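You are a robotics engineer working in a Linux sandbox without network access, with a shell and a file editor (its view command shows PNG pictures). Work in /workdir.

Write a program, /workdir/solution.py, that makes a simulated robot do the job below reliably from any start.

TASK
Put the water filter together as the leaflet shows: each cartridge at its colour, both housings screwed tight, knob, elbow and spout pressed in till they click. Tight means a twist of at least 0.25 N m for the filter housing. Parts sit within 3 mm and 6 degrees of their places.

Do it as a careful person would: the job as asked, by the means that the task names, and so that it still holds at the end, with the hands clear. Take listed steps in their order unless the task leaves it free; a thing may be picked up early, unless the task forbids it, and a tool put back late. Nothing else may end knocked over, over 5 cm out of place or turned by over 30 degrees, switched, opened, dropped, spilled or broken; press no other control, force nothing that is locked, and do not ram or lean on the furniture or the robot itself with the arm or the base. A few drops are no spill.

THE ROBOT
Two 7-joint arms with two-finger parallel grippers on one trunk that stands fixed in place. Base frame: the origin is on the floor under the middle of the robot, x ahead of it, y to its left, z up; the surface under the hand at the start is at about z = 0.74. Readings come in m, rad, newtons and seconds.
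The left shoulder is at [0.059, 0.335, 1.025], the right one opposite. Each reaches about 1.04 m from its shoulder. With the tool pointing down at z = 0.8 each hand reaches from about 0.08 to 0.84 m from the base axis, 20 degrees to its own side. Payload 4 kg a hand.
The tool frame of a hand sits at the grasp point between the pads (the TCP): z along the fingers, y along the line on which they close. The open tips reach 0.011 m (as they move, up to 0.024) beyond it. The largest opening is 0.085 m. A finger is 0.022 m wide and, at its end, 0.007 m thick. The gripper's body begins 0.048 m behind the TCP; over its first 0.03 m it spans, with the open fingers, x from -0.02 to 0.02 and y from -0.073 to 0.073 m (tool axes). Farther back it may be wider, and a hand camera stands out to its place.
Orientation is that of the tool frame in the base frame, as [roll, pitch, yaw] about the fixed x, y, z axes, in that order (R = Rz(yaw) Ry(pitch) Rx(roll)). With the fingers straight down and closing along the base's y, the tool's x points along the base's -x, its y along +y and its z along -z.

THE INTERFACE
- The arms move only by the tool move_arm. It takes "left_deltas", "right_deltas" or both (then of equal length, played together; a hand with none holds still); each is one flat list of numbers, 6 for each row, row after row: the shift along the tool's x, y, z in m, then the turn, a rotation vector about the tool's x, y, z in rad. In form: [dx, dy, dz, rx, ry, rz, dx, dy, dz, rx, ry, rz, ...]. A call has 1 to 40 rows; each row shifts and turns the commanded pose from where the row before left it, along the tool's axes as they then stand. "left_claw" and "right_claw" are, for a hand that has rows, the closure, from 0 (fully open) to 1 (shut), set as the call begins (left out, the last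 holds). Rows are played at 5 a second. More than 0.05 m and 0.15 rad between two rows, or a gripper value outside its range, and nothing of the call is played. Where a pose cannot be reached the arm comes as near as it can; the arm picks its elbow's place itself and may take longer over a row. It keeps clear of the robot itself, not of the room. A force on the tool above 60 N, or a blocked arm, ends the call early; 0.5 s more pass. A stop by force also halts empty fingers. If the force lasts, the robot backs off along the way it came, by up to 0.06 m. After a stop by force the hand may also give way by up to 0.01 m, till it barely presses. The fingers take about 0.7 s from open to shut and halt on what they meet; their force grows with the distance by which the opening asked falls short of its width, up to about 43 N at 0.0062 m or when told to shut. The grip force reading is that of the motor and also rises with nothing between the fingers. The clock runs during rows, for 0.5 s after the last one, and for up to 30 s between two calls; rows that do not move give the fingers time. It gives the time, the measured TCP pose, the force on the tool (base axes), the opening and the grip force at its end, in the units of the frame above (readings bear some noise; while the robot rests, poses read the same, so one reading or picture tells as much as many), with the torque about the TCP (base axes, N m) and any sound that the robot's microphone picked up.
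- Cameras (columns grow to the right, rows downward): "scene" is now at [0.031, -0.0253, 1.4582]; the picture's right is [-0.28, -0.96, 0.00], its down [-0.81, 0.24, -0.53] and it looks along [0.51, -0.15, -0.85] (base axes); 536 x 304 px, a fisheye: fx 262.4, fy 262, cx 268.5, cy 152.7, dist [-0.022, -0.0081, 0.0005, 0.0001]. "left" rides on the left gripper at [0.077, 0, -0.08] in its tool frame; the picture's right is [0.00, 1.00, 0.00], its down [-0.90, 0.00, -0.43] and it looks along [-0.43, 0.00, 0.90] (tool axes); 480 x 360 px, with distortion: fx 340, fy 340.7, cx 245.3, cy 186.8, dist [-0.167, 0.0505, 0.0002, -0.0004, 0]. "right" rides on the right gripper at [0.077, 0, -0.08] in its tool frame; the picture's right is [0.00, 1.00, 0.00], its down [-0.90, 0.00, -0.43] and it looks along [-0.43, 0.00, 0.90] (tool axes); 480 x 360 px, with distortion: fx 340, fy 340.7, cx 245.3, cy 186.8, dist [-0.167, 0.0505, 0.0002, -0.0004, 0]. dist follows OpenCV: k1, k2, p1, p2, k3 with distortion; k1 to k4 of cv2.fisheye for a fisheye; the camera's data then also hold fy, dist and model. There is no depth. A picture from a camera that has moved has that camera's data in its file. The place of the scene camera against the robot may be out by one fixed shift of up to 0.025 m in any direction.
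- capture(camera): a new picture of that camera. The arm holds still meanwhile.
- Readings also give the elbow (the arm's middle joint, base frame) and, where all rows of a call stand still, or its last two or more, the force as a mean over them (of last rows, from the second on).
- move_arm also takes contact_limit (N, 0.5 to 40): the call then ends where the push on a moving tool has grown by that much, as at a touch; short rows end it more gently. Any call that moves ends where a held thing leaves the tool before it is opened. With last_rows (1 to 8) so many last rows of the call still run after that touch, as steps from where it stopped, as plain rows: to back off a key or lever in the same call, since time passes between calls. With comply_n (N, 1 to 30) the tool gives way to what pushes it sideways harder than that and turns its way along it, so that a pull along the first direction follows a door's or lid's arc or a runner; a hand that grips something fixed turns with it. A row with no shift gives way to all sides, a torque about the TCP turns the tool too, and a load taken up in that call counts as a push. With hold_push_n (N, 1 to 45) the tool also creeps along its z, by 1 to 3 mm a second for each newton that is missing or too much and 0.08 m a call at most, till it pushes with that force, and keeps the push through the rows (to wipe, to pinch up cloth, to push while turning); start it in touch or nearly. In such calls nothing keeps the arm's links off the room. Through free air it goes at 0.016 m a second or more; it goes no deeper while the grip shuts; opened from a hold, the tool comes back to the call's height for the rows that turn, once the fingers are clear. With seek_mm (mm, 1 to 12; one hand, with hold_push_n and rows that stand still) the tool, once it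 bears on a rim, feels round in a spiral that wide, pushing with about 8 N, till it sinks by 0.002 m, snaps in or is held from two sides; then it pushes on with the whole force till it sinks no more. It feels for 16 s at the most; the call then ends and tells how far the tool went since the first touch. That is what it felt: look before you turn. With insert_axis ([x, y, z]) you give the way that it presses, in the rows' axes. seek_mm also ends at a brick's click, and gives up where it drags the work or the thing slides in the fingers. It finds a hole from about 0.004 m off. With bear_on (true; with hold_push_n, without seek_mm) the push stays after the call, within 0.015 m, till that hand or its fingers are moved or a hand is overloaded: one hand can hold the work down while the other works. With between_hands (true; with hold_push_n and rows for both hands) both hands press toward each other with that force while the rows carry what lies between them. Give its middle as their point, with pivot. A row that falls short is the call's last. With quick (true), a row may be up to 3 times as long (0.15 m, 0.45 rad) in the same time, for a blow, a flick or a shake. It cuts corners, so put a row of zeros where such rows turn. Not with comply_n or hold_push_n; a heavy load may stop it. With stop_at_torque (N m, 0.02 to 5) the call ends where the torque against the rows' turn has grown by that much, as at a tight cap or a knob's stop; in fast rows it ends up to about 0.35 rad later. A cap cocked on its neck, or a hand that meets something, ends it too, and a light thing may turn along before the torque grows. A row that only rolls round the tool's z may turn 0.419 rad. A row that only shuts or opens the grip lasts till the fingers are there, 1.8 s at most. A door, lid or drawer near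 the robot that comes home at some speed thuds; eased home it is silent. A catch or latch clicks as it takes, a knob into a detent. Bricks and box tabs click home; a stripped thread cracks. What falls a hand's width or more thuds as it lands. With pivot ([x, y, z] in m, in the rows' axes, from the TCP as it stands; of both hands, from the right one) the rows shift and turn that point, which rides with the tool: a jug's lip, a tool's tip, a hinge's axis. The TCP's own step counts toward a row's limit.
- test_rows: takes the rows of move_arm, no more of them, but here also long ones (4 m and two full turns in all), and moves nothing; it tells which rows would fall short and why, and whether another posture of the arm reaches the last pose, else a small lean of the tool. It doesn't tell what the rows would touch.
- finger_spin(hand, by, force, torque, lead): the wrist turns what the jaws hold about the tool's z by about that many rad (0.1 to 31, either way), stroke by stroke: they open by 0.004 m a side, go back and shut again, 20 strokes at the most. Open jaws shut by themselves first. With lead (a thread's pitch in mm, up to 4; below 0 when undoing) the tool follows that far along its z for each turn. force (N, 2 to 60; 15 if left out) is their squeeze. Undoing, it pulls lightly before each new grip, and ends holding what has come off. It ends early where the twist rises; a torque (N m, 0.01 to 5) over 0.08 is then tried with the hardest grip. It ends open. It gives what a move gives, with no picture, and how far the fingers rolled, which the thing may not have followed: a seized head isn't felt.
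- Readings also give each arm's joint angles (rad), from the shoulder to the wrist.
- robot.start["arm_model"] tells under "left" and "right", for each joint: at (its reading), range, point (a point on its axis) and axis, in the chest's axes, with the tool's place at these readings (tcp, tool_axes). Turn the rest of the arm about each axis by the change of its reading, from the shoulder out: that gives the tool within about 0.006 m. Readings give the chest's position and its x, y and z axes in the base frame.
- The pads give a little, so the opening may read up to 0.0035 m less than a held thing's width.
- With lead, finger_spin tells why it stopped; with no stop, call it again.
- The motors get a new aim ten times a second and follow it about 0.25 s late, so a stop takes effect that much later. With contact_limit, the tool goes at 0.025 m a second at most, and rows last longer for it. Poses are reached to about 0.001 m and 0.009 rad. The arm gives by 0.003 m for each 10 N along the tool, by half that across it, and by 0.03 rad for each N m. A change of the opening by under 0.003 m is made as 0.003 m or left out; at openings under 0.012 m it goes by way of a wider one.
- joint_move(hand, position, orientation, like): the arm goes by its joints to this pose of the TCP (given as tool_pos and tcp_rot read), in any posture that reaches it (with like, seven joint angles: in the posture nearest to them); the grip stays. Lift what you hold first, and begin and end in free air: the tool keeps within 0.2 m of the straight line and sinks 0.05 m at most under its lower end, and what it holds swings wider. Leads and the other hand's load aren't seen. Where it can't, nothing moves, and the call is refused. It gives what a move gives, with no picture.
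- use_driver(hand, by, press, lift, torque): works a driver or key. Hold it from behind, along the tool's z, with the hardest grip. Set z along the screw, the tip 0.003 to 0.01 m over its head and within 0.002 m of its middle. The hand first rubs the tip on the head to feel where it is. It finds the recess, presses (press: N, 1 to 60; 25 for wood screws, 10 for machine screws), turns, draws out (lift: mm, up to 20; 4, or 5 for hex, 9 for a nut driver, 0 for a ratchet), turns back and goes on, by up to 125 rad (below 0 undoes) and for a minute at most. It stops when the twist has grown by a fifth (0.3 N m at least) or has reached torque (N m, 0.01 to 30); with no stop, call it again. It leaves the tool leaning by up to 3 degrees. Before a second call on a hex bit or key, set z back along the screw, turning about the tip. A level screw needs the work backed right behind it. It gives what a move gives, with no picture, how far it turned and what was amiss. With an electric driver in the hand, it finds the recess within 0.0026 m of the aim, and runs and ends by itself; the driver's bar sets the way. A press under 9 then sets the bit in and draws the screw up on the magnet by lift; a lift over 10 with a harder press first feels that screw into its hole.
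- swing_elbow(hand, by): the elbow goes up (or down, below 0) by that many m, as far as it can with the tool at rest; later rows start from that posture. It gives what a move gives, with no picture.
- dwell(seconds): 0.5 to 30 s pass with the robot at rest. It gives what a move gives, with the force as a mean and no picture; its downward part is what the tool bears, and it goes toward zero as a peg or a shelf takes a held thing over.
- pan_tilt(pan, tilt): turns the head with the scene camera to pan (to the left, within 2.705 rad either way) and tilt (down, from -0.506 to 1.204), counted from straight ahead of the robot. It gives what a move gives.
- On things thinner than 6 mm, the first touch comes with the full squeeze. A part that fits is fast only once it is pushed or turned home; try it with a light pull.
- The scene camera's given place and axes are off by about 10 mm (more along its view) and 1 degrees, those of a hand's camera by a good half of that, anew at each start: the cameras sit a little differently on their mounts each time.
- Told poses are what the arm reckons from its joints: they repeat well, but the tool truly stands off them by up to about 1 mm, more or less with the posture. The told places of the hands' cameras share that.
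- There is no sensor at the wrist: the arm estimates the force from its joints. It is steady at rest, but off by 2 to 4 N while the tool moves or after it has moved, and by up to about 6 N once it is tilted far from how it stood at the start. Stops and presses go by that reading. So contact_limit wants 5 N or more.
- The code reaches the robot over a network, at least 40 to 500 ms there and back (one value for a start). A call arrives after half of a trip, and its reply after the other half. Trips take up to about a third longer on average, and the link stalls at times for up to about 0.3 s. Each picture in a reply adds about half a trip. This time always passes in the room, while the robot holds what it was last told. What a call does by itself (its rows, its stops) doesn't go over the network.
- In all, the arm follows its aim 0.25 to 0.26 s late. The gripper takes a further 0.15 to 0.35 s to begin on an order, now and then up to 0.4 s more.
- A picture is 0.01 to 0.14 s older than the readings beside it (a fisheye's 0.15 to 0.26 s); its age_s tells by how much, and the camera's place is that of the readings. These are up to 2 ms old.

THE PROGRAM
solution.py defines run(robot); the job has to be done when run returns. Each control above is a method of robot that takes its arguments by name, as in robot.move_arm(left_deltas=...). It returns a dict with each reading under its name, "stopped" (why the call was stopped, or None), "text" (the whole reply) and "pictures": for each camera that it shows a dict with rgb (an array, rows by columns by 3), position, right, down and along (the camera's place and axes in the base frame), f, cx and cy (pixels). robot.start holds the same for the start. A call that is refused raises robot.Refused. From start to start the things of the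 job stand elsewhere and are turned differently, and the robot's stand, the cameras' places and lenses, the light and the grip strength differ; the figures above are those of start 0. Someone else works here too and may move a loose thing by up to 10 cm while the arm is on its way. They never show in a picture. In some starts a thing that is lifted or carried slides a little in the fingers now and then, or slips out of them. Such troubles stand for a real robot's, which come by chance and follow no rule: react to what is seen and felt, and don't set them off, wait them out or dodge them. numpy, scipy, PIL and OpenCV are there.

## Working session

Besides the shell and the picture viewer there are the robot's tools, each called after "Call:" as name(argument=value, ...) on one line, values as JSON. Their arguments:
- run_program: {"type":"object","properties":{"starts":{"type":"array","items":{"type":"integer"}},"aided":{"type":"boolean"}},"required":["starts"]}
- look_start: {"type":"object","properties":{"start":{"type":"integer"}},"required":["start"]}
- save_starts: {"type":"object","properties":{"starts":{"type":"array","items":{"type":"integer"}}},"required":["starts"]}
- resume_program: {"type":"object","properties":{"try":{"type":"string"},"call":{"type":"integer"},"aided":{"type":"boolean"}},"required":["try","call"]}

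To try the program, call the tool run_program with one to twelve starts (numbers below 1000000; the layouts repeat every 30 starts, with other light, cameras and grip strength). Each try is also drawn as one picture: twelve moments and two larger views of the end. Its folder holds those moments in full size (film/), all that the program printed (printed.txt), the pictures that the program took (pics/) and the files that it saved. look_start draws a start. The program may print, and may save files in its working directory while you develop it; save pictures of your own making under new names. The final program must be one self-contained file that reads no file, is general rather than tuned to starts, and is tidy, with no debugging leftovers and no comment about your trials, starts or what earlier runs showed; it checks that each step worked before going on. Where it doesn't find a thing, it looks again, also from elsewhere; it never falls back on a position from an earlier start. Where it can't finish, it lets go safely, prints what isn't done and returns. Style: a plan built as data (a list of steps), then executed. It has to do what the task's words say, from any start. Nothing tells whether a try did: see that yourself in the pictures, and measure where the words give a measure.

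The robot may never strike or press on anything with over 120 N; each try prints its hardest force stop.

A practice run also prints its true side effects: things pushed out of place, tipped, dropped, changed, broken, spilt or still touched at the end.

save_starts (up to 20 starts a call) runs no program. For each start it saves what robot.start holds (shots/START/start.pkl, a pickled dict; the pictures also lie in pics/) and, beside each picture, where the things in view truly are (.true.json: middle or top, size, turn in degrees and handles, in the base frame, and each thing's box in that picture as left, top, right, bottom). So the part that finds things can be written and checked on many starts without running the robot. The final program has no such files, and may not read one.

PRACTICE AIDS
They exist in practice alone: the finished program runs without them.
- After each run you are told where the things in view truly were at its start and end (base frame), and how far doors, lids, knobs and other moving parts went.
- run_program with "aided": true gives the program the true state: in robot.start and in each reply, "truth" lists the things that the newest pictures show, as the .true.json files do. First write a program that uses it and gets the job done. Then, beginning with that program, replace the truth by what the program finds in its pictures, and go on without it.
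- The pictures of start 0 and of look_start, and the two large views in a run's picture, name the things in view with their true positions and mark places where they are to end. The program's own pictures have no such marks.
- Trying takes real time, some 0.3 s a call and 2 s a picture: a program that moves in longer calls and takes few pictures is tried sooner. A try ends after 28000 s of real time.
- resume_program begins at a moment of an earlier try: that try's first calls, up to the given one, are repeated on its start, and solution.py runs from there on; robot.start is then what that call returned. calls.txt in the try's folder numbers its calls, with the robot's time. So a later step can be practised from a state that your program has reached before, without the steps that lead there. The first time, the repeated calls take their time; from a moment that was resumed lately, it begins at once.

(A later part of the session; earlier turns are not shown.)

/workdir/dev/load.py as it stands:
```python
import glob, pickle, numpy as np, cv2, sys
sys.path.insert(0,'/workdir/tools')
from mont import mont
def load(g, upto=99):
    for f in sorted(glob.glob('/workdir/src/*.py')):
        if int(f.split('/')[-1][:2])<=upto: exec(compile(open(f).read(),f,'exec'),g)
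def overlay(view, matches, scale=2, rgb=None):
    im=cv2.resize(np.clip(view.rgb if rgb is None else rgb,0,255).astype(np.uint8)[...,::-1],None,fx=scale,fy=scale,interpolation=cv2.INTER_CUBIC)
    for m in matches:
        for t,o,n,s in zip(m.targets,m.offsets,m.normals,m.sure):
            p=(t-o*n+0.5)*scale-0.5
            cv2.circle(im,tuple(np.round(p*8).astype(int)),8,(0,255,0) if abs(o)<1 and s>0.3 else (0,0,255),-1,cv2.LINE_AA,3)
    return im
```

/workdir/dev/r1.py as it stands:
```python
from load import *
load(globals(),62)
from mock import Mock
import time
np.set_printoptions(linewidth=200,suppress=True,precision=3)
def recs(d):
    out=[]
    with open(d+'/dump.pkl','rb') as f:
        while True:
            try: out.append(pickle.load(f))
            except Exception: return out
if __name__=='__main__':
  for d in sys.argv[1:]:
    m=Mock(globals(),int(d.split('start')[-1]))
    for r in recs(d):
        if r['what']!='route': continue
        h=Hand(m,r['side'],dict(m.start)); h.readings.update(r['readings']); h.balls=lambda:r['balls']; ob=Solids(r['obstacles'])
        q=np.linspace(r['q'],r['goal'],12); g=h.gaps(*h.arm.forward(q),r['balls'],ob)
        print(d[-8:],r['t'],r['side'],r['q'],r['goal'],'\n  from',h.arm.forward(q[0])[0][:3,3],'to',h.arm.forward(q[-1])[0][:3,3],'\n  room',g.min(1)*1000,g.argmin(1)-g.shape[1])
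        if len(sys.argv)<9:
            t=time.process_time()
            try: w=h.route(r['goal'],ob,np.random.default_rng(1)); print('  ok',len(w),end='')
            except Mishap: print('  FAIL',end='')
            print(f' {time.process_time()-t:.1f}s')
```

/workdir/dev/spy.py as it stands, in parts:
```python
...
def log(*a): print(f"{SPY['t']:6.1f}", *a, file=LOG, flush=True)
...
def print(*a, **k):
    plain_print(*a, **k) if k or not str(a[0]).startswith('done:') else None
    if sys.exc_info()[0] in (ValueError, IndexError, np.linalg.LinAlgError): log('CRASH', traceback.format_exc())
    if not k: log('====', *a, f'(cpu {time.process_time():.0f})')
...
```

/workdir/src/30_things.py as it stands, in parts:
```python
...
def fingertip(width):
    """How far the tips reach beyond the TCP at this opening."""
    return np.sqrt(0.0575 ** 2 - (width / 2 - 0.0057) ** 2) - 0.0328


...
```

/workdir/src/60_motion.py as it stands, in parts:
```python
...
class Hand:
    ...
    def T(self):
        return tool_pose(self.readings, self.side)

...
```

```bash
cd /workdir; sed -n 105,140p src/57_scene*; cat dev/spy.py; cat dev/f.sh
```

```text
            fit = wider if wider.share > fit.share + 0.1 else fit
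        if fit.share < 0.3 or fit.latest < 0.2:
            return 0.0
        part.T = fit.T
        return fit.share

    def find_station(self, views):
        """Finds the base and the board under it, and with them the errors of the cameras' mounts."""
        evidence = Evidence(views, [])
        guess = guesses(BASE, evidence, mm(300, -550, 780), mm(1000, 550, 800), self.chance)
        for T in search(BASE, evidence, guess, None, self.chance, slack=0.008)[0][:3]:
            for view in views:
                view.camera.correction = np.eye(4)
            base, board, share = calibrate(views, T, T, (16, 14, 12, 10, 8, 6, 4, 3, 2, 2))
            if share > 0.6:
                self.base.T, self.board.T = base, board
                return True
        return False

    def keep_out(self):
        """The space over the board, into which nothing that stands beside it can reach."""
        return Solids(block((-300, -160, -100), (300, 120, 300), WOOD, 0, self.board.T))

    def find_leaflet(self, views):
        """Looks for the leaflet's print behind the board."""
        guess = nudged(self.board.T @ pose(p=mm(0, 160, 0)), self.chance.normal(size=(5000, 6)) * mm(40, 25, 0, 0, 0, 60))
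        T, score = search(LEAFLET, Evidence(views, self.board.solids()), guess, self.keep_out(), self.chance)
        self.leaflet.T, self.leaflet.score = T[0], score[0]
        return score[0] > 0.25

    def find_tray(self, views):
        """Looks for the tray of cloth beside either end of the board."""
        spots = self.chance.uniform(mm(415, -250, 0), mm(600, 250, 0), (6000, 3))
        spots[::2, 0] *= -1
        guess = self.board.T @ pose(about(2, self.chance.normal(size=len(spots)) * 0.1), spots)
        T, score = search(TRAY, Evidence(views, self.board.solids() + self.leaflet.solids()), guess, self.keep_out(), self.chance)


# ---------------------------------------------------------------- development aids
import os, sys, time, pickle, traceback
START = int(os.getcwd().split('start')[-1])
LOG, DUMP = open('log.txt', 'w'), open('dump.pkl', 'wb')
SPY = dict(t=0.0, n=0, pics=0, truth=[], job=None)
MID = {'swan neck spout': mm(21.5, 0, 63), 'valve knob': mm(0, 0, 10), 'inlet elbow': mm(-8, 0, 22), 'filter base': mm(0, 0, 44)}
def log(*a): print(f"{SPY['t']:6.1f}", *a, file=LOG, flush=True)
def dump(**k): pickle.dump(dict(k, t=SPY['t'], n=SPY['n']), DUMP); DUMP.flush()
def r_(v, k=1, d=1): return ' '.join(f'{x:.{d}f}' for x in np.ravel(v) * k)
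def where():
    f, names = sys._getframe(2), []
    while f:
        if f.f_code.co_name not in ('call', 'rows', 'f', 'g', '<lambda>', 'persist', 'run', 'plain_run', '<module>', 'advance', 'bring', '<listcomp>', '<genexpr>') and 'Mishap' in f.f_globals: names.append(f.f_code.co_name)
        f = f.f_back
    return '/'.join(names[::-1][-4:])
def versus(kind, P):
    ts = [t for tr in SPY['truth'][-2:] for t in tr or [] if t['name'] == kind.name]
    if not ts or P is None: return 'no truth'
    c = place(P, MID.get(kind.name, kind.middle)); t = min(ts[::-1], key=lambda t: round(np.linalg.norm(t['centre'] - c), 2))
    yaw = '' if kind.round else f" yaw {np.degrees(wrapped(np.arctan2(P[1, 0], P[0, 0]) - np.radians(t['yaw']))):.1f}"
    return f"ERR {r_(c - t['centre'], 1000)} tilt {np.degrees(angle_between(P[:3, 2], UP)):.1f}/{t['tilt']}{yaw} true {r_(t['centre'], 1000, 0)}"
class Spy:
    def __init__(s, r): s.r = r; s.start = r.start; s.Refused = r.Refused
    def __getattr__(s, n):
        def f(**k):
            SPY['n'] += 1
            try: r = getattr(s.r, n)(**k)
            except s.r.Refused as e: log('#', SPY['n'], where(), n, 'REFUSED', str(e)[:150]); raise
            if n == 'capture':
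                SPY['pics'] += 1; SPY['truth'].append(r.get('truth')); log('#', SPY['n'], where(), 'pic', SPY['pics'], k['camera']); return r
            SPY['t'] = r['t']; h = k.get('hand') or ('left' if 'left_deltas' in k else 'right')
            job = SPY['job']; p = np.array(r[h + '_tool_pos'])
            if job and job.scene.base.T is not None: p = place(inverse(job.scene.base.T), p)
            opts = ' '.join(f'{a}={b:.2f}' for a, b in k.items() if isinstance(b, (int, float)))
            rows = len(k[h + '_deltas']) // 6 if h + '_deltas' in k else ''
            log('#', SPY['n'], where(), h[0].upper(), n[:5], rows, opts, '| p', r_(p, 1000), '| F', r_(r[h + '_wrist_force']), '| M', r_(r[h + '_ft_torque'], 1, 2), '| w', r_(r[h + '_gripper_width'], 1000), f"g{r[h + '_gripper_force']:.0f}",
                f"STOP {r['stopped'][:70]}" if r['stopped'] else '', f"HEARD {r['heard']}" if r.get('heard') else '')
            return r
        return f
def wrap(cls, name, after):
    inner = getattr(cls, name)
    def g(*a, **k):
        out = inner(*a, **k); after(out, *a, **k); return out
    setattr(cls, name, g)
def tag(view, self, hand):
    view.number = SPY['pics']; dump(what='view', number=view.number, side=hand.side, told=view.told, tool=view.tool, hands=view.hands, truth=SPY['truth'][-1])
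wrap(Lookout, 'view', tag)
def seen(views): return [(v.number, v.told, v.camera.correction) for v in views]
plain_follow = follow
def follow(kind, T, views, others, spread, chance, axes=None):
    c = time.process_time(); fit = plain_follow(kind, T, views, others, spread, chance, axes)
    log('  follow', kind.name, where(), [v.number for v in views], f'share {fit.share:.2f} n {fit.found:.0f} moved', r_(place(fit.T, kind.middle) - place(T, kind.middle), 1000), f'{np.degrees(np.linalg.norm(difference(T, fit.T)[3:])):.1f}deg', versus(kind, fit.T), f'cpu {time.process_time() - c:.1f}')
    dump(what='follow', kind=kind.name, shape=kind.shape.items, T=T, views=seen(views), others=others, spread=spread, axes=axes, out=fit.T, share=fit.share, where=where())
    return fit
def found(ok, self, part, views, least, near=None):
    SPY['truth'].append([t for v in views for t in SPY['truth'][:] [SPY['index'][v.number]] or []]); SPY['truth'].append(SPY['truth'][-1])
    log('  find', part.kind.name, len(views), f'rating {part.rating:.2f}', versus(part.kind, part.T))
SPY['index'] = {}
wrap(Lookout, 'view', lambda view, *a: SPY['index'].update({view.number: len(SPY['truth']) - 1}))
wrap(Scene, 'find', found)
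wrap(Job, '__init__', lambda out, self, robot: SPY.update(job=self))
wrap(Job, 'survey', lambda out, self: dump(what='scene', B=self.scene.base.T, D=self.scene.board.T, L=self.scene.leaflet.T, Y=self.scene.tray.T, parts=[(p.kind.name, p.T) for p in self.scene.parts], cor={h.side: h.camera.correction for h in self.hands}))
plain_route = Hand.route
def route(hand, goal, obstacles, chance):
    c = time.process_time()
    try: return plain_route(hand, goal, obstacles, chance)
    finally:
        if time.process_time() - c > 2: log('  slow route', where(), f'{time.process_time() - c:.0f} s'); dump(what='route', side=hand.side, q=hand.q, goal=goal, balls=hand.balls(), obstacles=[o.items for o in obstacles], readings={k: v for k, v in hand.readings.items() if k.startswith(('left', 'right'))})
Hand.route = route
plain_print = print
def print(*a, **k):
    plain_print(*a, **k) if k or not str(a[0]).startswith('done:') else None
    if sys.exc_info()[0] in (ValueError, IndexError, np.linalg.LinAlgError): log('CRASH', traceback.format_exc())
    if not k: log('====', *a, f'(cpu {time.process_time():.0f})')
plain_run = run
def run(robot):
    try: plain_run(Spy(robot))
    except Exception: log(traceback.format_exc()); raise
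    plain_print('end', SPY['t'], 'calls', SPY['n'], 'pics', SPY['pics'], 'cpu', round(time.process_time()))
#!/bin/sh
# f.sh run:start t0 t1 pattern [width]
d=$(ls -d /workdir/runs/*${1%%:*}_start${1##*:})
awk -v a=$2 -v b=$3 '$1>=a && $1<=b' $d/log.txt | grep -v " pic " | grep -E "${4:-.}" | grep -v "${NOT:-follow filter base}" | sed -e 's/ true.*//' -e 's/ (cpu.*//' -e 's/[a-z_\/]*\/\([a-z_]*\/[a-z_]*\)/\1/' -e 's/move_ //' -e 's/stop_at_torque=0.50/ST/' -e 's/contact_limit=/c/' -e 's/\.00 / /' -e 's/STOP stopped in row \([0-9]*\).*/STOP \1/' -e "${M:-s/ | M [^|]*|/ |/}" -e 's/  */ /g' -e 's/follow //' -e 's/measure_grip.track/mg/' -e 's/\/track//' -e 's/\/play//' | cut -c1-${5:-140}
```

```bash
cd /workdir; cat dev/c4.py | head -30; for k in 184 199 207 194; do echo "== $k"; grep "====" runs/019_start$k/log.txt | sed 's/ (cpu.*//' | tail -8; grep -E "follow inlet elbow.*inspect" runs/019_start$k/log.txt | sed -e 's/follow inlet elbow//' -e 's/ true.*//' | cut -c1-170; done
```

```text
from r1 import *
import os
k,name=sys.argv[1],sys.argv[2]; t0,t1=(float(sys.argv[3]),float(sys.argv[4])) if len(sys.argv)>3 else (0,1e9)
R=recs(glob.glob(f"../runs/*{k.split(':')[0]}_start{k.split(':')[1]}")[0]); out=[]
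for r in R:
    if r['what']=='view' and t0<=r['t']<=t1:
        s=[(np.round(np.array(t['centre'])*1000,1).tolist(),t['tilt']) for t in r['truth'] or [] if name in t['name'] and t['centre'][2]>float(os.environ.get('Z',0))]
        if s!=out and s: print(f"{r['t']:.0f}",r['number'],s); out=s
== 184
 788.3 ==== housing screwed over the pleated cartridge: the filter housing slipped out of the fingers
1223.6 ==== done: housing screwed over the pleated cartridge
1467.2 ==== done: housing screwed over the resin cartridge
1496.8 ==== knob clicked onto the valve: the valve knob slipped out of the fingers
1535.5 ==== knob clicked onto the valve: the valve knob is not where it was
1601.6 ==== done: knob clicked onto the valve
1707.4 ==== done: elbow clicked into the blue port
1784.7 ==== done: spout clicked into the chrome port
1671.6    inspect/track [211, 212] share 0.92 n 59 moved 0.3 0.3 0.0 1.8deg ERR 1.2 0.6 0.9 tilt 0.9/0 yaw 0.5
1671.6    inspect/track [211, 212] share 0.92 n 57 moved 0.4 0.2 1.1 1.5deg ERR 1.3 0.5 0.9 tilt 0.5/0 yaw 0.7
1707.4    inspect/track [215, 216] share 0.92 n 57 moved -0.0 0.1 -1.1 1.3deg ERR 1.5 0.6 1.0 tilt 0.3/0 yaw 0.6
1707.4    inspect/track [215, 216] share 0.93 n 55 moved 0.2 0.4 -0.0 2.5deg ERR 1.4 0.6 1.0 tilt 0.1/0 yaw 0.7
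== 199
1386.9 ==== elbow clicked into the blue port: the left hand met something on its way to the inlet elbow
1421.9 ==== elbow clicked into the blue port: the left hand met something on its way to the inlet elbow
1456.5 ==== elbow clicked into the blue port: the left hand met something on its way to the inlet elbow
1492.7 ==== elbow clicked into the blue port: the left hand met something on its way to the inlet elbow
1525.7 ==== elbow clicked into the blue port: the left hand met something on its way to the inlet elbow
1560.5 ==== elbow clicked into the blue port: the left hand met something on its way to the inlet elbow
1749.2 ==== done: elbow clicked into the blue port
1827.7 ==== done: spout clicked into the chrome port
1704.8    inspect/track [188, 189] share 0.90 n 55 moved -0.1 0.6 -0.0 0.7deg ERR -0.5 -0.6 0.6 tilt 0.3/0 yaw 1.5
1704.8    inspect/track [188, 189] share 0.92 n 56 moved 0.1 0.3 1.1 1.0deg ERR -0.4 -0.8 0.6 tilt 0.5/0 yaw 1.3
1749.2    inspect/track [192, 193] share 0.97 n 66 moved -0.7 0.6 -0.8 2.6deg ERR -0.9 0.1 1.8 tilt 1.5/0 yaw 3.5
1749.2    inspect/track [192, 193] share 0.97 n 67 moved -0.6 0.9 0.2 1.9deg ERR -0.9 -0.0 1.7 tilt 1.3/0 yaw 3.7
== 207
 591.5 ==== done: centring ring on the resin cartridge
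 816.9 ==== done: housing screwed over the pleated cartridge
1640.9 ==== housing screwed over the resin cartridge: the filter housing is not home
2041.0 ==== done: housing screwed over the resin cartridge
2106.4 ==== done: knob clicked onto the valve
2140.7 ==== elbow clicked into the blue port: the inlet elbow slipped out of the fingers
2322.0 ==== done: elbow clicked into the blue port
2385.2 ==== done: spout clicked into the chrome port
2249.1    inspect/track [157, 158] share 0.82 n 47 moved -0.4 0.7 -0.8 0.7deg ERR 0.0 0.7 0.5 tilt 0.5/0 yaw 1.5
2249.1    inspect/track [157, 158] share 0.82 n 47 moved 0.2 0.5 0.5 0.7deg ERR 0.0 0.8 0.4 tilt 0.6/0 yaw 1.5
2322.0    inspect/track [161, 162] share 0.98 n 76 moved 1.0 -0.6 -0.9 7.7deg ERR 0.3 -1.2 0.5 tilt 1.5/0 yaw -4.9
2322.0    inspect/track [161, 162] share 0.98 n 76 moved 1.2 -0.1 -0.4 7.3deg ERR 0.3 -1.2 0.5 tilt 1.5/0 yaw -4.9
== 194
1461.9 ==== spout clicked into the chrome port: the swan neck spout is not home
1461.9 ==== spout clicked into the chrome port: the swan neck spout is not home
1461.9 ==== spout clicked into the chrome port: the swan neck spout is not home
1461.9 ==== spout clicked into the chrome port: the swan neck spout is not home
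1461.9 ==== spout clicked into the chrome port: the swan neck spout is not home
1461.9 ==== spout clicked into the chrome port: the swan neck spout is not home
1461.9 ==== spout clicked into the chrome port: the swan neck spout is not home
1512.5 ==== not done: spout clicked into the chrome port
1336.0    inspect/track [144, 145] share 0.98 n 61 moved -0.5 0.5 -1.8 3.9deg ERR -0.3 -0.2 -0.8 tilt 4.0/0 yaw -1.0
1336.0    inspect/track [144, 145] share 0.98 n 61 moved -0.7 0.6 0.3 4.4deg ERR -0.3 -0.0 -1.0 tilt 4.5/0 yaw -1.2
1378.4    inspect/track [148, 149] share 0.95 n 52 moved 0.6 -0.4 -0.9 3.5deg ERR 0.6 -0.9 -0.4 tilt 1.4/0 yaw -1.8
1378.4    inspect/track [148, 149] share 0.95 n 52 moved 0.1 0.1 -0.4 1.3deg ERR 0.8 -0.8 -0.3 tilt 1.0/0 yaw -1.7
```

```bash
cd /workdir; grep "====" runs/019_start*/log.txt | grep -i "seal" | grep -v done | sed -e 's/runs.019_start//' -e 's/.log.txt//' -e 's/ (cpu.*//'
```

```text
183: 176.4 ==== sealing ring round the white boss: the sealing ring is not home
183: 212.8 ==== sealing ring round the white boss: the left hand met something on its way to the sealing ring
183: 413.1 ==== sealing ring round the white boss: the sealing ring is not home
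183: 573.1 ==== sealing ring round the orange boss: the right arm was stopped: stopped in row 3 (right hand): the arm was blocked (hand on something outside); the commanded pose is now the measured one
183: 599.5 ==== sealing ring round the orange boss: the right hand closed to 0 mm, not to 6 mm
186: 209.0 ==== sealing ring round the orange boss: the sealing ring has shifted in the fingers
188: 188.3 ==== sealing ring round the white boss: the sealing ring has shifted in the fingers
188: 239.4 ==== sealing ring round the white boss: the sealing ring has shifted in the fingers
193: 236.5 ==== sealing ring round the orange boss: the sealing ring is not home
207: 153.9 ==== sealing ring round the white boss: the sealing ring has shifted in the fingers
207: 199.6 ==== sealing ring round the white boss: the sealing ring has shifted in the fingers
207: 220.7 ==== sealing ring round the white boss: the sealing ring is not where it was
207: 240.9 ==== sealing ring round the white boss: the sealing ring has shifted in the fingers
207: 255.3 ==== sealing ring round the white boss: the sealing ring has shifted in the fingers
```

```bash
cd /workdir/dev; cat r1.py | head -20; cat > c8.py <<'E'
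from r1 import *
k,name=sys.argv[1],sys.argv[2]; t0=float(sys.argv[3]) if len(sys.argv)>3 else 0
R=recs(glob.glob(f"../runs/*{k.split(':')[0]}_start{k.split(':')[1]}")[0]); out=None; by=None
for r in R:
    if r['what']=='view':
        for t in r['truth'] or []:
            if t['name']=='filter base': by=t['yaw']
        s=[(np.round(np.array(t['centre'])*1000).tolist(),t['tilt'],round(t['yaw']-by,1),by) for t in r['truth'] or [] if name in t['name'] and r['t']>=t0]
        if s!=out and s: print(f"{r['t']:.0f}",r['number'],s); out=s
E
for k in 184:1650 199:1660 207:2200 194:1300; do echo $k; python3 c8.py 019:${k%%:*} elbow ${k##*:}; done; cd ..; dev/f.sh 019:207 2249 2322 . 150 | head -30
```

```text
from load import *
load(globals(),62)
from mock import Mock
import time
np.set_printoptions(linewidth=200,suppress=True,precision=3)
def recs(d):
    out=[]
    with open(d+'/dump.pkl','rb') as f:
        while True:
            try: out.append(pickle.load(f))
            except Exception: return out
if __name__=='__main__':
  for d in sys.argv[1:]:
    m=Mock(globals(),int(d.split('start')[-1]))
    for r in recs(d):
        if r['what']!='route': continue
        h=Hand(m,r['side'],dict(m.start)); h.readings.update(r['readings']); h.balls=lambda:r['balls']; ob=Solids(r['obstacles'])
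        q=np.linspace(r['q'],r['goal'],12); g=h.gaps(*h.arm.forward(q),r['balls'],ob)
        print(d[-8:],r['t'],r['side'],r['q'],r['goal'],'\n  from',h.arm.forward(q[0])[0][:3,3],'to',h.arm.forward(q[-1])[0][:3,3],'\n  room',g.min(1)*1000,g.argmin(1)-g.shape[1])
        if len(sys.argv)<9:
184:1650
1655 210 [([626.0, -173.0, 825.0], 2, 0.0, 89.0)]
1672 211 [([626.0, -173.0, 809.0], 0, 1.0, 89.0)]
1707 215 [([626.0, -173.0, 808.0], 0, 2.0, 89.0)]
199:1660
1665 184 [([619.0, -124.0, 862.0], 1, 2.0, 87.0)]
1672 185 [([618.0, -123.0, 826.0], 2, -3.0, 87.0)]
1693 187 [([618.0, -123.0, 825.0], 2, -2.0, 87.0)]
1705 188 [([619.0, -123.0, 809.0], 0, -2.0, 87.0)]
1749 192 [([619.0, -123.0, 808.0], 0, -2.0, 87.0)]
207:2200
2219 153 [([729.0, 73.0, 863.0], 1, 2.0, -94.0)]
2219 154 [([729.0, 73.0, 862.0], 1, 2.0, -94.0)]
2226 155 [([730.0, 73.0, 826.0], 4, -1.0, -94.0)]
2249 157 [([730.0, 72.0, 809.0], 0, -1.0, -94.0)]
2292 160 [([731.0, 72.0, 808.0], 0, -2.0, -94.0)]
194:1300
1301 138 [([619.0, -122.0, 862.0], 3, -7.0, 87.0)]
1310 140 [([620.0, -122.0, 825.0], 2, 0.0, 87.0)]
1316 142 [([619.0, -123.0, 824.0], 2, 3.0, 87.0)]
1336 144 [([620.0, -122.0, 809.0], 0, 2.0, 87.0)]
1378 148 [([620.0, -122.0, 808.0], 0, 1.0, 87.0)]
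2249.1 # 1497 travel/swing L joint | p -133.7 -8.0 153.4 | F -1.6 1.7 1.9 | w 25.1 g0 
2249.1 inlet elbow inspect [157, 158] share 0.82 n 47 moved -0.4 0.7 -0.8 0.7deg ERR 0.0 0.7 0.5 tilt 0.5/0 yaw 1.5
2249.1 inlet elbow inspect [157, 158] share 0.82 n 47 moved 0.2 0.5 0.5 0.7deg ERR 0.0 0.8 0.4 tilt 0.6/0 yaw 1.5
2257.5 # 1500 travel/swing R joint | p 460.9 -279.3 388.6 | F 0.1 -0.8 -0.7 | w 27.3 g0 
2258.7 # 1501 reach_over/jaws L 1 left_claw=1 | p -131.4 -5.4 152.3 | F -1.0 1.1 1.1 | w 0.0 g36 
2267.6 # 1502 travel/swing L joint | p -110.9 10.1 174.1 | F -1.6 0.8 1.3 | w 0.0 g36 
2272.3 # 1504 feel L 14 c8 | p -112.0 11.1 117.0 | F -2.4 0.1 9.1 | w 0.0 g37 
2273.2 # 1505 click_in/push L 1 | p -111.9 11.4 116.9 | F -2.9 0.8 10.3 | w 0.0 g37 
2274.0 # 1506 click_in/push L 1 | p -112.0 11.3 116.8 | F -3.5 0.4 11.2 | w 0.0 g37 
2274.8 # 1507 click_in/push L 1 | p -111.9 11.7 116.8 | F -4.0 0.7 13.3 | w 0.0 g37 
2275.6 # 1508 click_in/push L 1 | p -111.8 11.3 116.7 | F -3.1 1.1 14.9 | w 0.0 g37 
2276.4 # 1509 click_in/push L 1 | p -111.7 11.7 116.7 | F -2.9 1.7 17.9 | w 0.0 g37 
2277.2 # 1510 click_in/push L 1 | p -111.9 11.9 116.6 | F -3.2 1.3 18.8 | w 0.0 g36 
2277.9 # 1511 click_in/push L 1 | p -111.7 12.1 116.6 | F -3.8 1.8 20.1 | w 0.0 g37 
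2278.7 # 1512 click_in/push L 1 | p -112.2 11.8 116.4 | F -3.8 1.1 21.6 | w 0.0 g37 
2279.5 # 1513 click_in/push L 1 | p -112.1 12.4 116.3 | F -5.5 2.3 23.5 | w 0.0 g37 
2280.3 # 1514 click_in/push L 1 | p -112.2 12.3 116.2 | F -4.9 2.3 25.3 | w 0.0 g37 
2281.1 # 1515 click_in/push L 1 | p -112.6 12.2 116.1 | F -4.3 1.6 25.7 | w 0.0 g37 
2281.8 # 1516 click_in/push L 1 | p -112.6 12.2 116.1 | F -4.3 2.1 26.9 | w 0.0 g36 
2282.6 # 1517 click_in/push L 1 | p -112.4 11.0 115.1 | F -6.6 3.1 29.9 | w 0.0 g37 HEARD snap
2283.4 # 1518 click_in/push L 1 | p -112.2 10.5 115.6 | F -2.0 0.3 11.4 | w 0.0 g36 
2284.4 # 1519 slide L 2 | p -112.3 7.1 168.1 | F -1.4 0.1 0.5 | w 0.0 g37 
2285.2 # 1520 slide L 1 | p -112.8 8.4 173.9 | F -0.3 -0.1 -1.5 | w 0.0 g36 
2291.5 # 1521 travel/swing L joint | p -120.5 -19.7 153.2 | F -0.6 0.2 0.4 | w 0.0 g37 
2299.4 # 1523 travel/swing R joint | p 40.0 -73.1 119.1 | F -2.6 -3.8 -2.8 | w 27.3 g0 
2307.3 # 1525 travel/swing R joint | p 69.8 -243.3 334.1 | F -1.4 -6.4 -3.6 | w 27.3 g0 
2310.5 # 1526 swing/swing R joint | p 119.3 -435.8 176.3 | F -0.5 -3.1 -2.7 | w 27.3 g0 
2313.7 # 1527 swing/swing R joint | p 246.7 -366.7 86.5 | F -1.2 -0.7 -1.1 | w 27.3 g0 
2317.0 # 1528 swing/swing R joint | p 177.1 -183.5 131.9 | F -1.7 -0.3 -2.4 | w 27.3 g0 
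2320.2 # 1529 swing/swing R joint | p -66.0 -175.0 249.6 | F -0.7 -1.4 -0.9 | w 27.3 g0 
```

```bash
cd /workdir/dev; cat > c9.py <<'E'
from r1 import *
import re
for d in sorted(glob.glob('../runs/01[89]_start*')):
    R=[r for r in recs(d) if r['what']=='view']; L=open(d+'/log.txt').read().split('\n')
    for i,l in enumerate(L):
        if ('click_in/push' in l and 'click_in/push' not in L[i+1]) or ('press_level/feel' in l):
            t=float(l.split()[0]); side='left' if ' L move' in l else 'right'
            v=[r for r in R if r['t']<t and r['side']==side][-1]; T=v['tool']; tilt=np.arccos(-T[2,2])
            p=np.array(l.split('| p')[1].split('|')[0].split(),float); F=float(l.split('| F')[1].split('|')[0].split()[2]); w=float(l.split('| w')[1].split()[0])
            top=148 if 'press_level' in l else 68 if p[0]>0 else 88.5
            tip=1000*fingertip(w/1000)
            print(d[-12:],top,f'tilt {np.degrees(tilt):.0f} F {F:.0f} round {p[2]-top-5.7-5.3*np.sin(tilt)-(tip-5.7)*np.cos(tilt):.1f} square {p[2]-top-11*np.sin(tilt)-tip*np.cos(tilt):.1f}', 'STOP' if 'STOP' in l else '')
E
python3 c9.py | awk '!($2==148 && $8>5)' | head -50
```

```text
018_start125 88.5 tilt 0 F 2 round 3.4 square 3.4 
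018_start128 88.5 tilt 20 F 8 round -0.5 square -2.1 
018_start129 68 tilt 0 F 1 round 1.6 square 1.6 
018_start133 68 tilt 0 F 10 round 2.1 square 2.1 
018_start133 88.5 tilt 0 F 8 round 0.5 square 0.4 
019_start180 148 tilt 10 F 7 round 2.3 square 1.4 
019_start183 148 tilt 10 F 11 round 2.6 square 1.7 
019_start183 148 tilt 10 F 11 round 2.5 square 1.6 
019_start183 148 tilt 10 F 10 round 2.6 square 1.7 
019_start184 148 tilt 0 F 7 round -0.2 square -0.2 
019_start184 148 tilt 0 F 5 round -0.3 square -0.3 
019_start184 148 tilt 0 F 5 round -0.5 square -0.5 
019_start184 148 tilt 0 F 4 round -0.3 square -0.3 
019_start184 148 tilt 0 F 4 round -0.1 square -0.1 
019_start184 148 tilt 0 F 6 round -0.5 square -0.5 
019_start184 148 tilt 0 F 8 round 0.3 square 0.3 
019_start184 148 tilt 0 F 6 round 0.2 square 0.2 
019_start184 148 tilt 0 F 7 round 0.1 square 0.1 
019_start184 148 tilt 0 F 7 round 0.2 square 0.2 
019_start184 148 tilt 0 F 6 round 0.4 square 0.4 
019_start184 148 tilt 0 F 5 round -0.2 square -0.2 
019_start184 148 tilt 0 F 7 round 0.3 square 0.3 
019_start184 148 tilt 0 F 7 round -0.1 square -0.1 
019_start184 148 tilt 0 F 6 round 0.2 square 0.2 
019_start184 88.5 tilt 0 F 2 round 0.4 square 0.3 
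019_start188 148 tilt 20 F 10 round 2.3 square 0.7 
019_start188 148 tilt 20 F 10 round 1.8 square 0.2 
019_start188 148 tilt 20 F 10 round 2.1 square 0.5 
019_start188 148 tilt 20 F 8 round 2.3 square 0.7 
019_start188 148 tilt 20 F 10 round 1.9 square 0.3 
019_start193 148 tilt 0 F 1 round 5.0 square 5.0 STOP
019_start193 148 tilt 0 F 11 round 4.0 square 4.0 
019_start193 148 tilt 0 F 10 round 3.8 square 3.8 
019_start193 148 tilt 0 F 10 round 3.3 square 3.2 
019_start193 148 tilt 0 F 2 round 3.8 square 3.8 STOP
019_start193 148 tilt 0 F 9 round 3.9 square 3.9 
019_start193 148 tilt 0 F 0 round 3.4 square 3.4 STOP
019_start193 148 tilt 0 F 7 round 2.9 square 2.9 
019_start193 148 tilt 0 F 10 round 3.5 square 3.5 
019_start193 148 tilt 0 F 1 round 3.3 square 3.3 STOP
019_start193 148 tilt 0 F 6 round 1.9 square 1.9 
019_start193 148 tilt 0 F 10 round 2.8 square 2.8 
019_start193 148 tilt 0 F 8 round 2.8 square 2.8 
019_start193 148 tilt 0 F 9 round 2.9 square 2.9 
019_start193 148 tilt 0 F 10 round 2.5 square 2.5 
019_start193 148 tilt 0 F 1 round 2.7 square 2.7 STOP
019_start193 148 tilt 0 F 10 round 2.6 square 2.6 
019_start193 148 tilt 0 F 7 round 2.4 square 2.4 
019_start193 148 tilt 0 F 9 round 2.4 square 2.4 
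019_start193 148 tilt 0 F 9 round 2.1 square 2.1 
```

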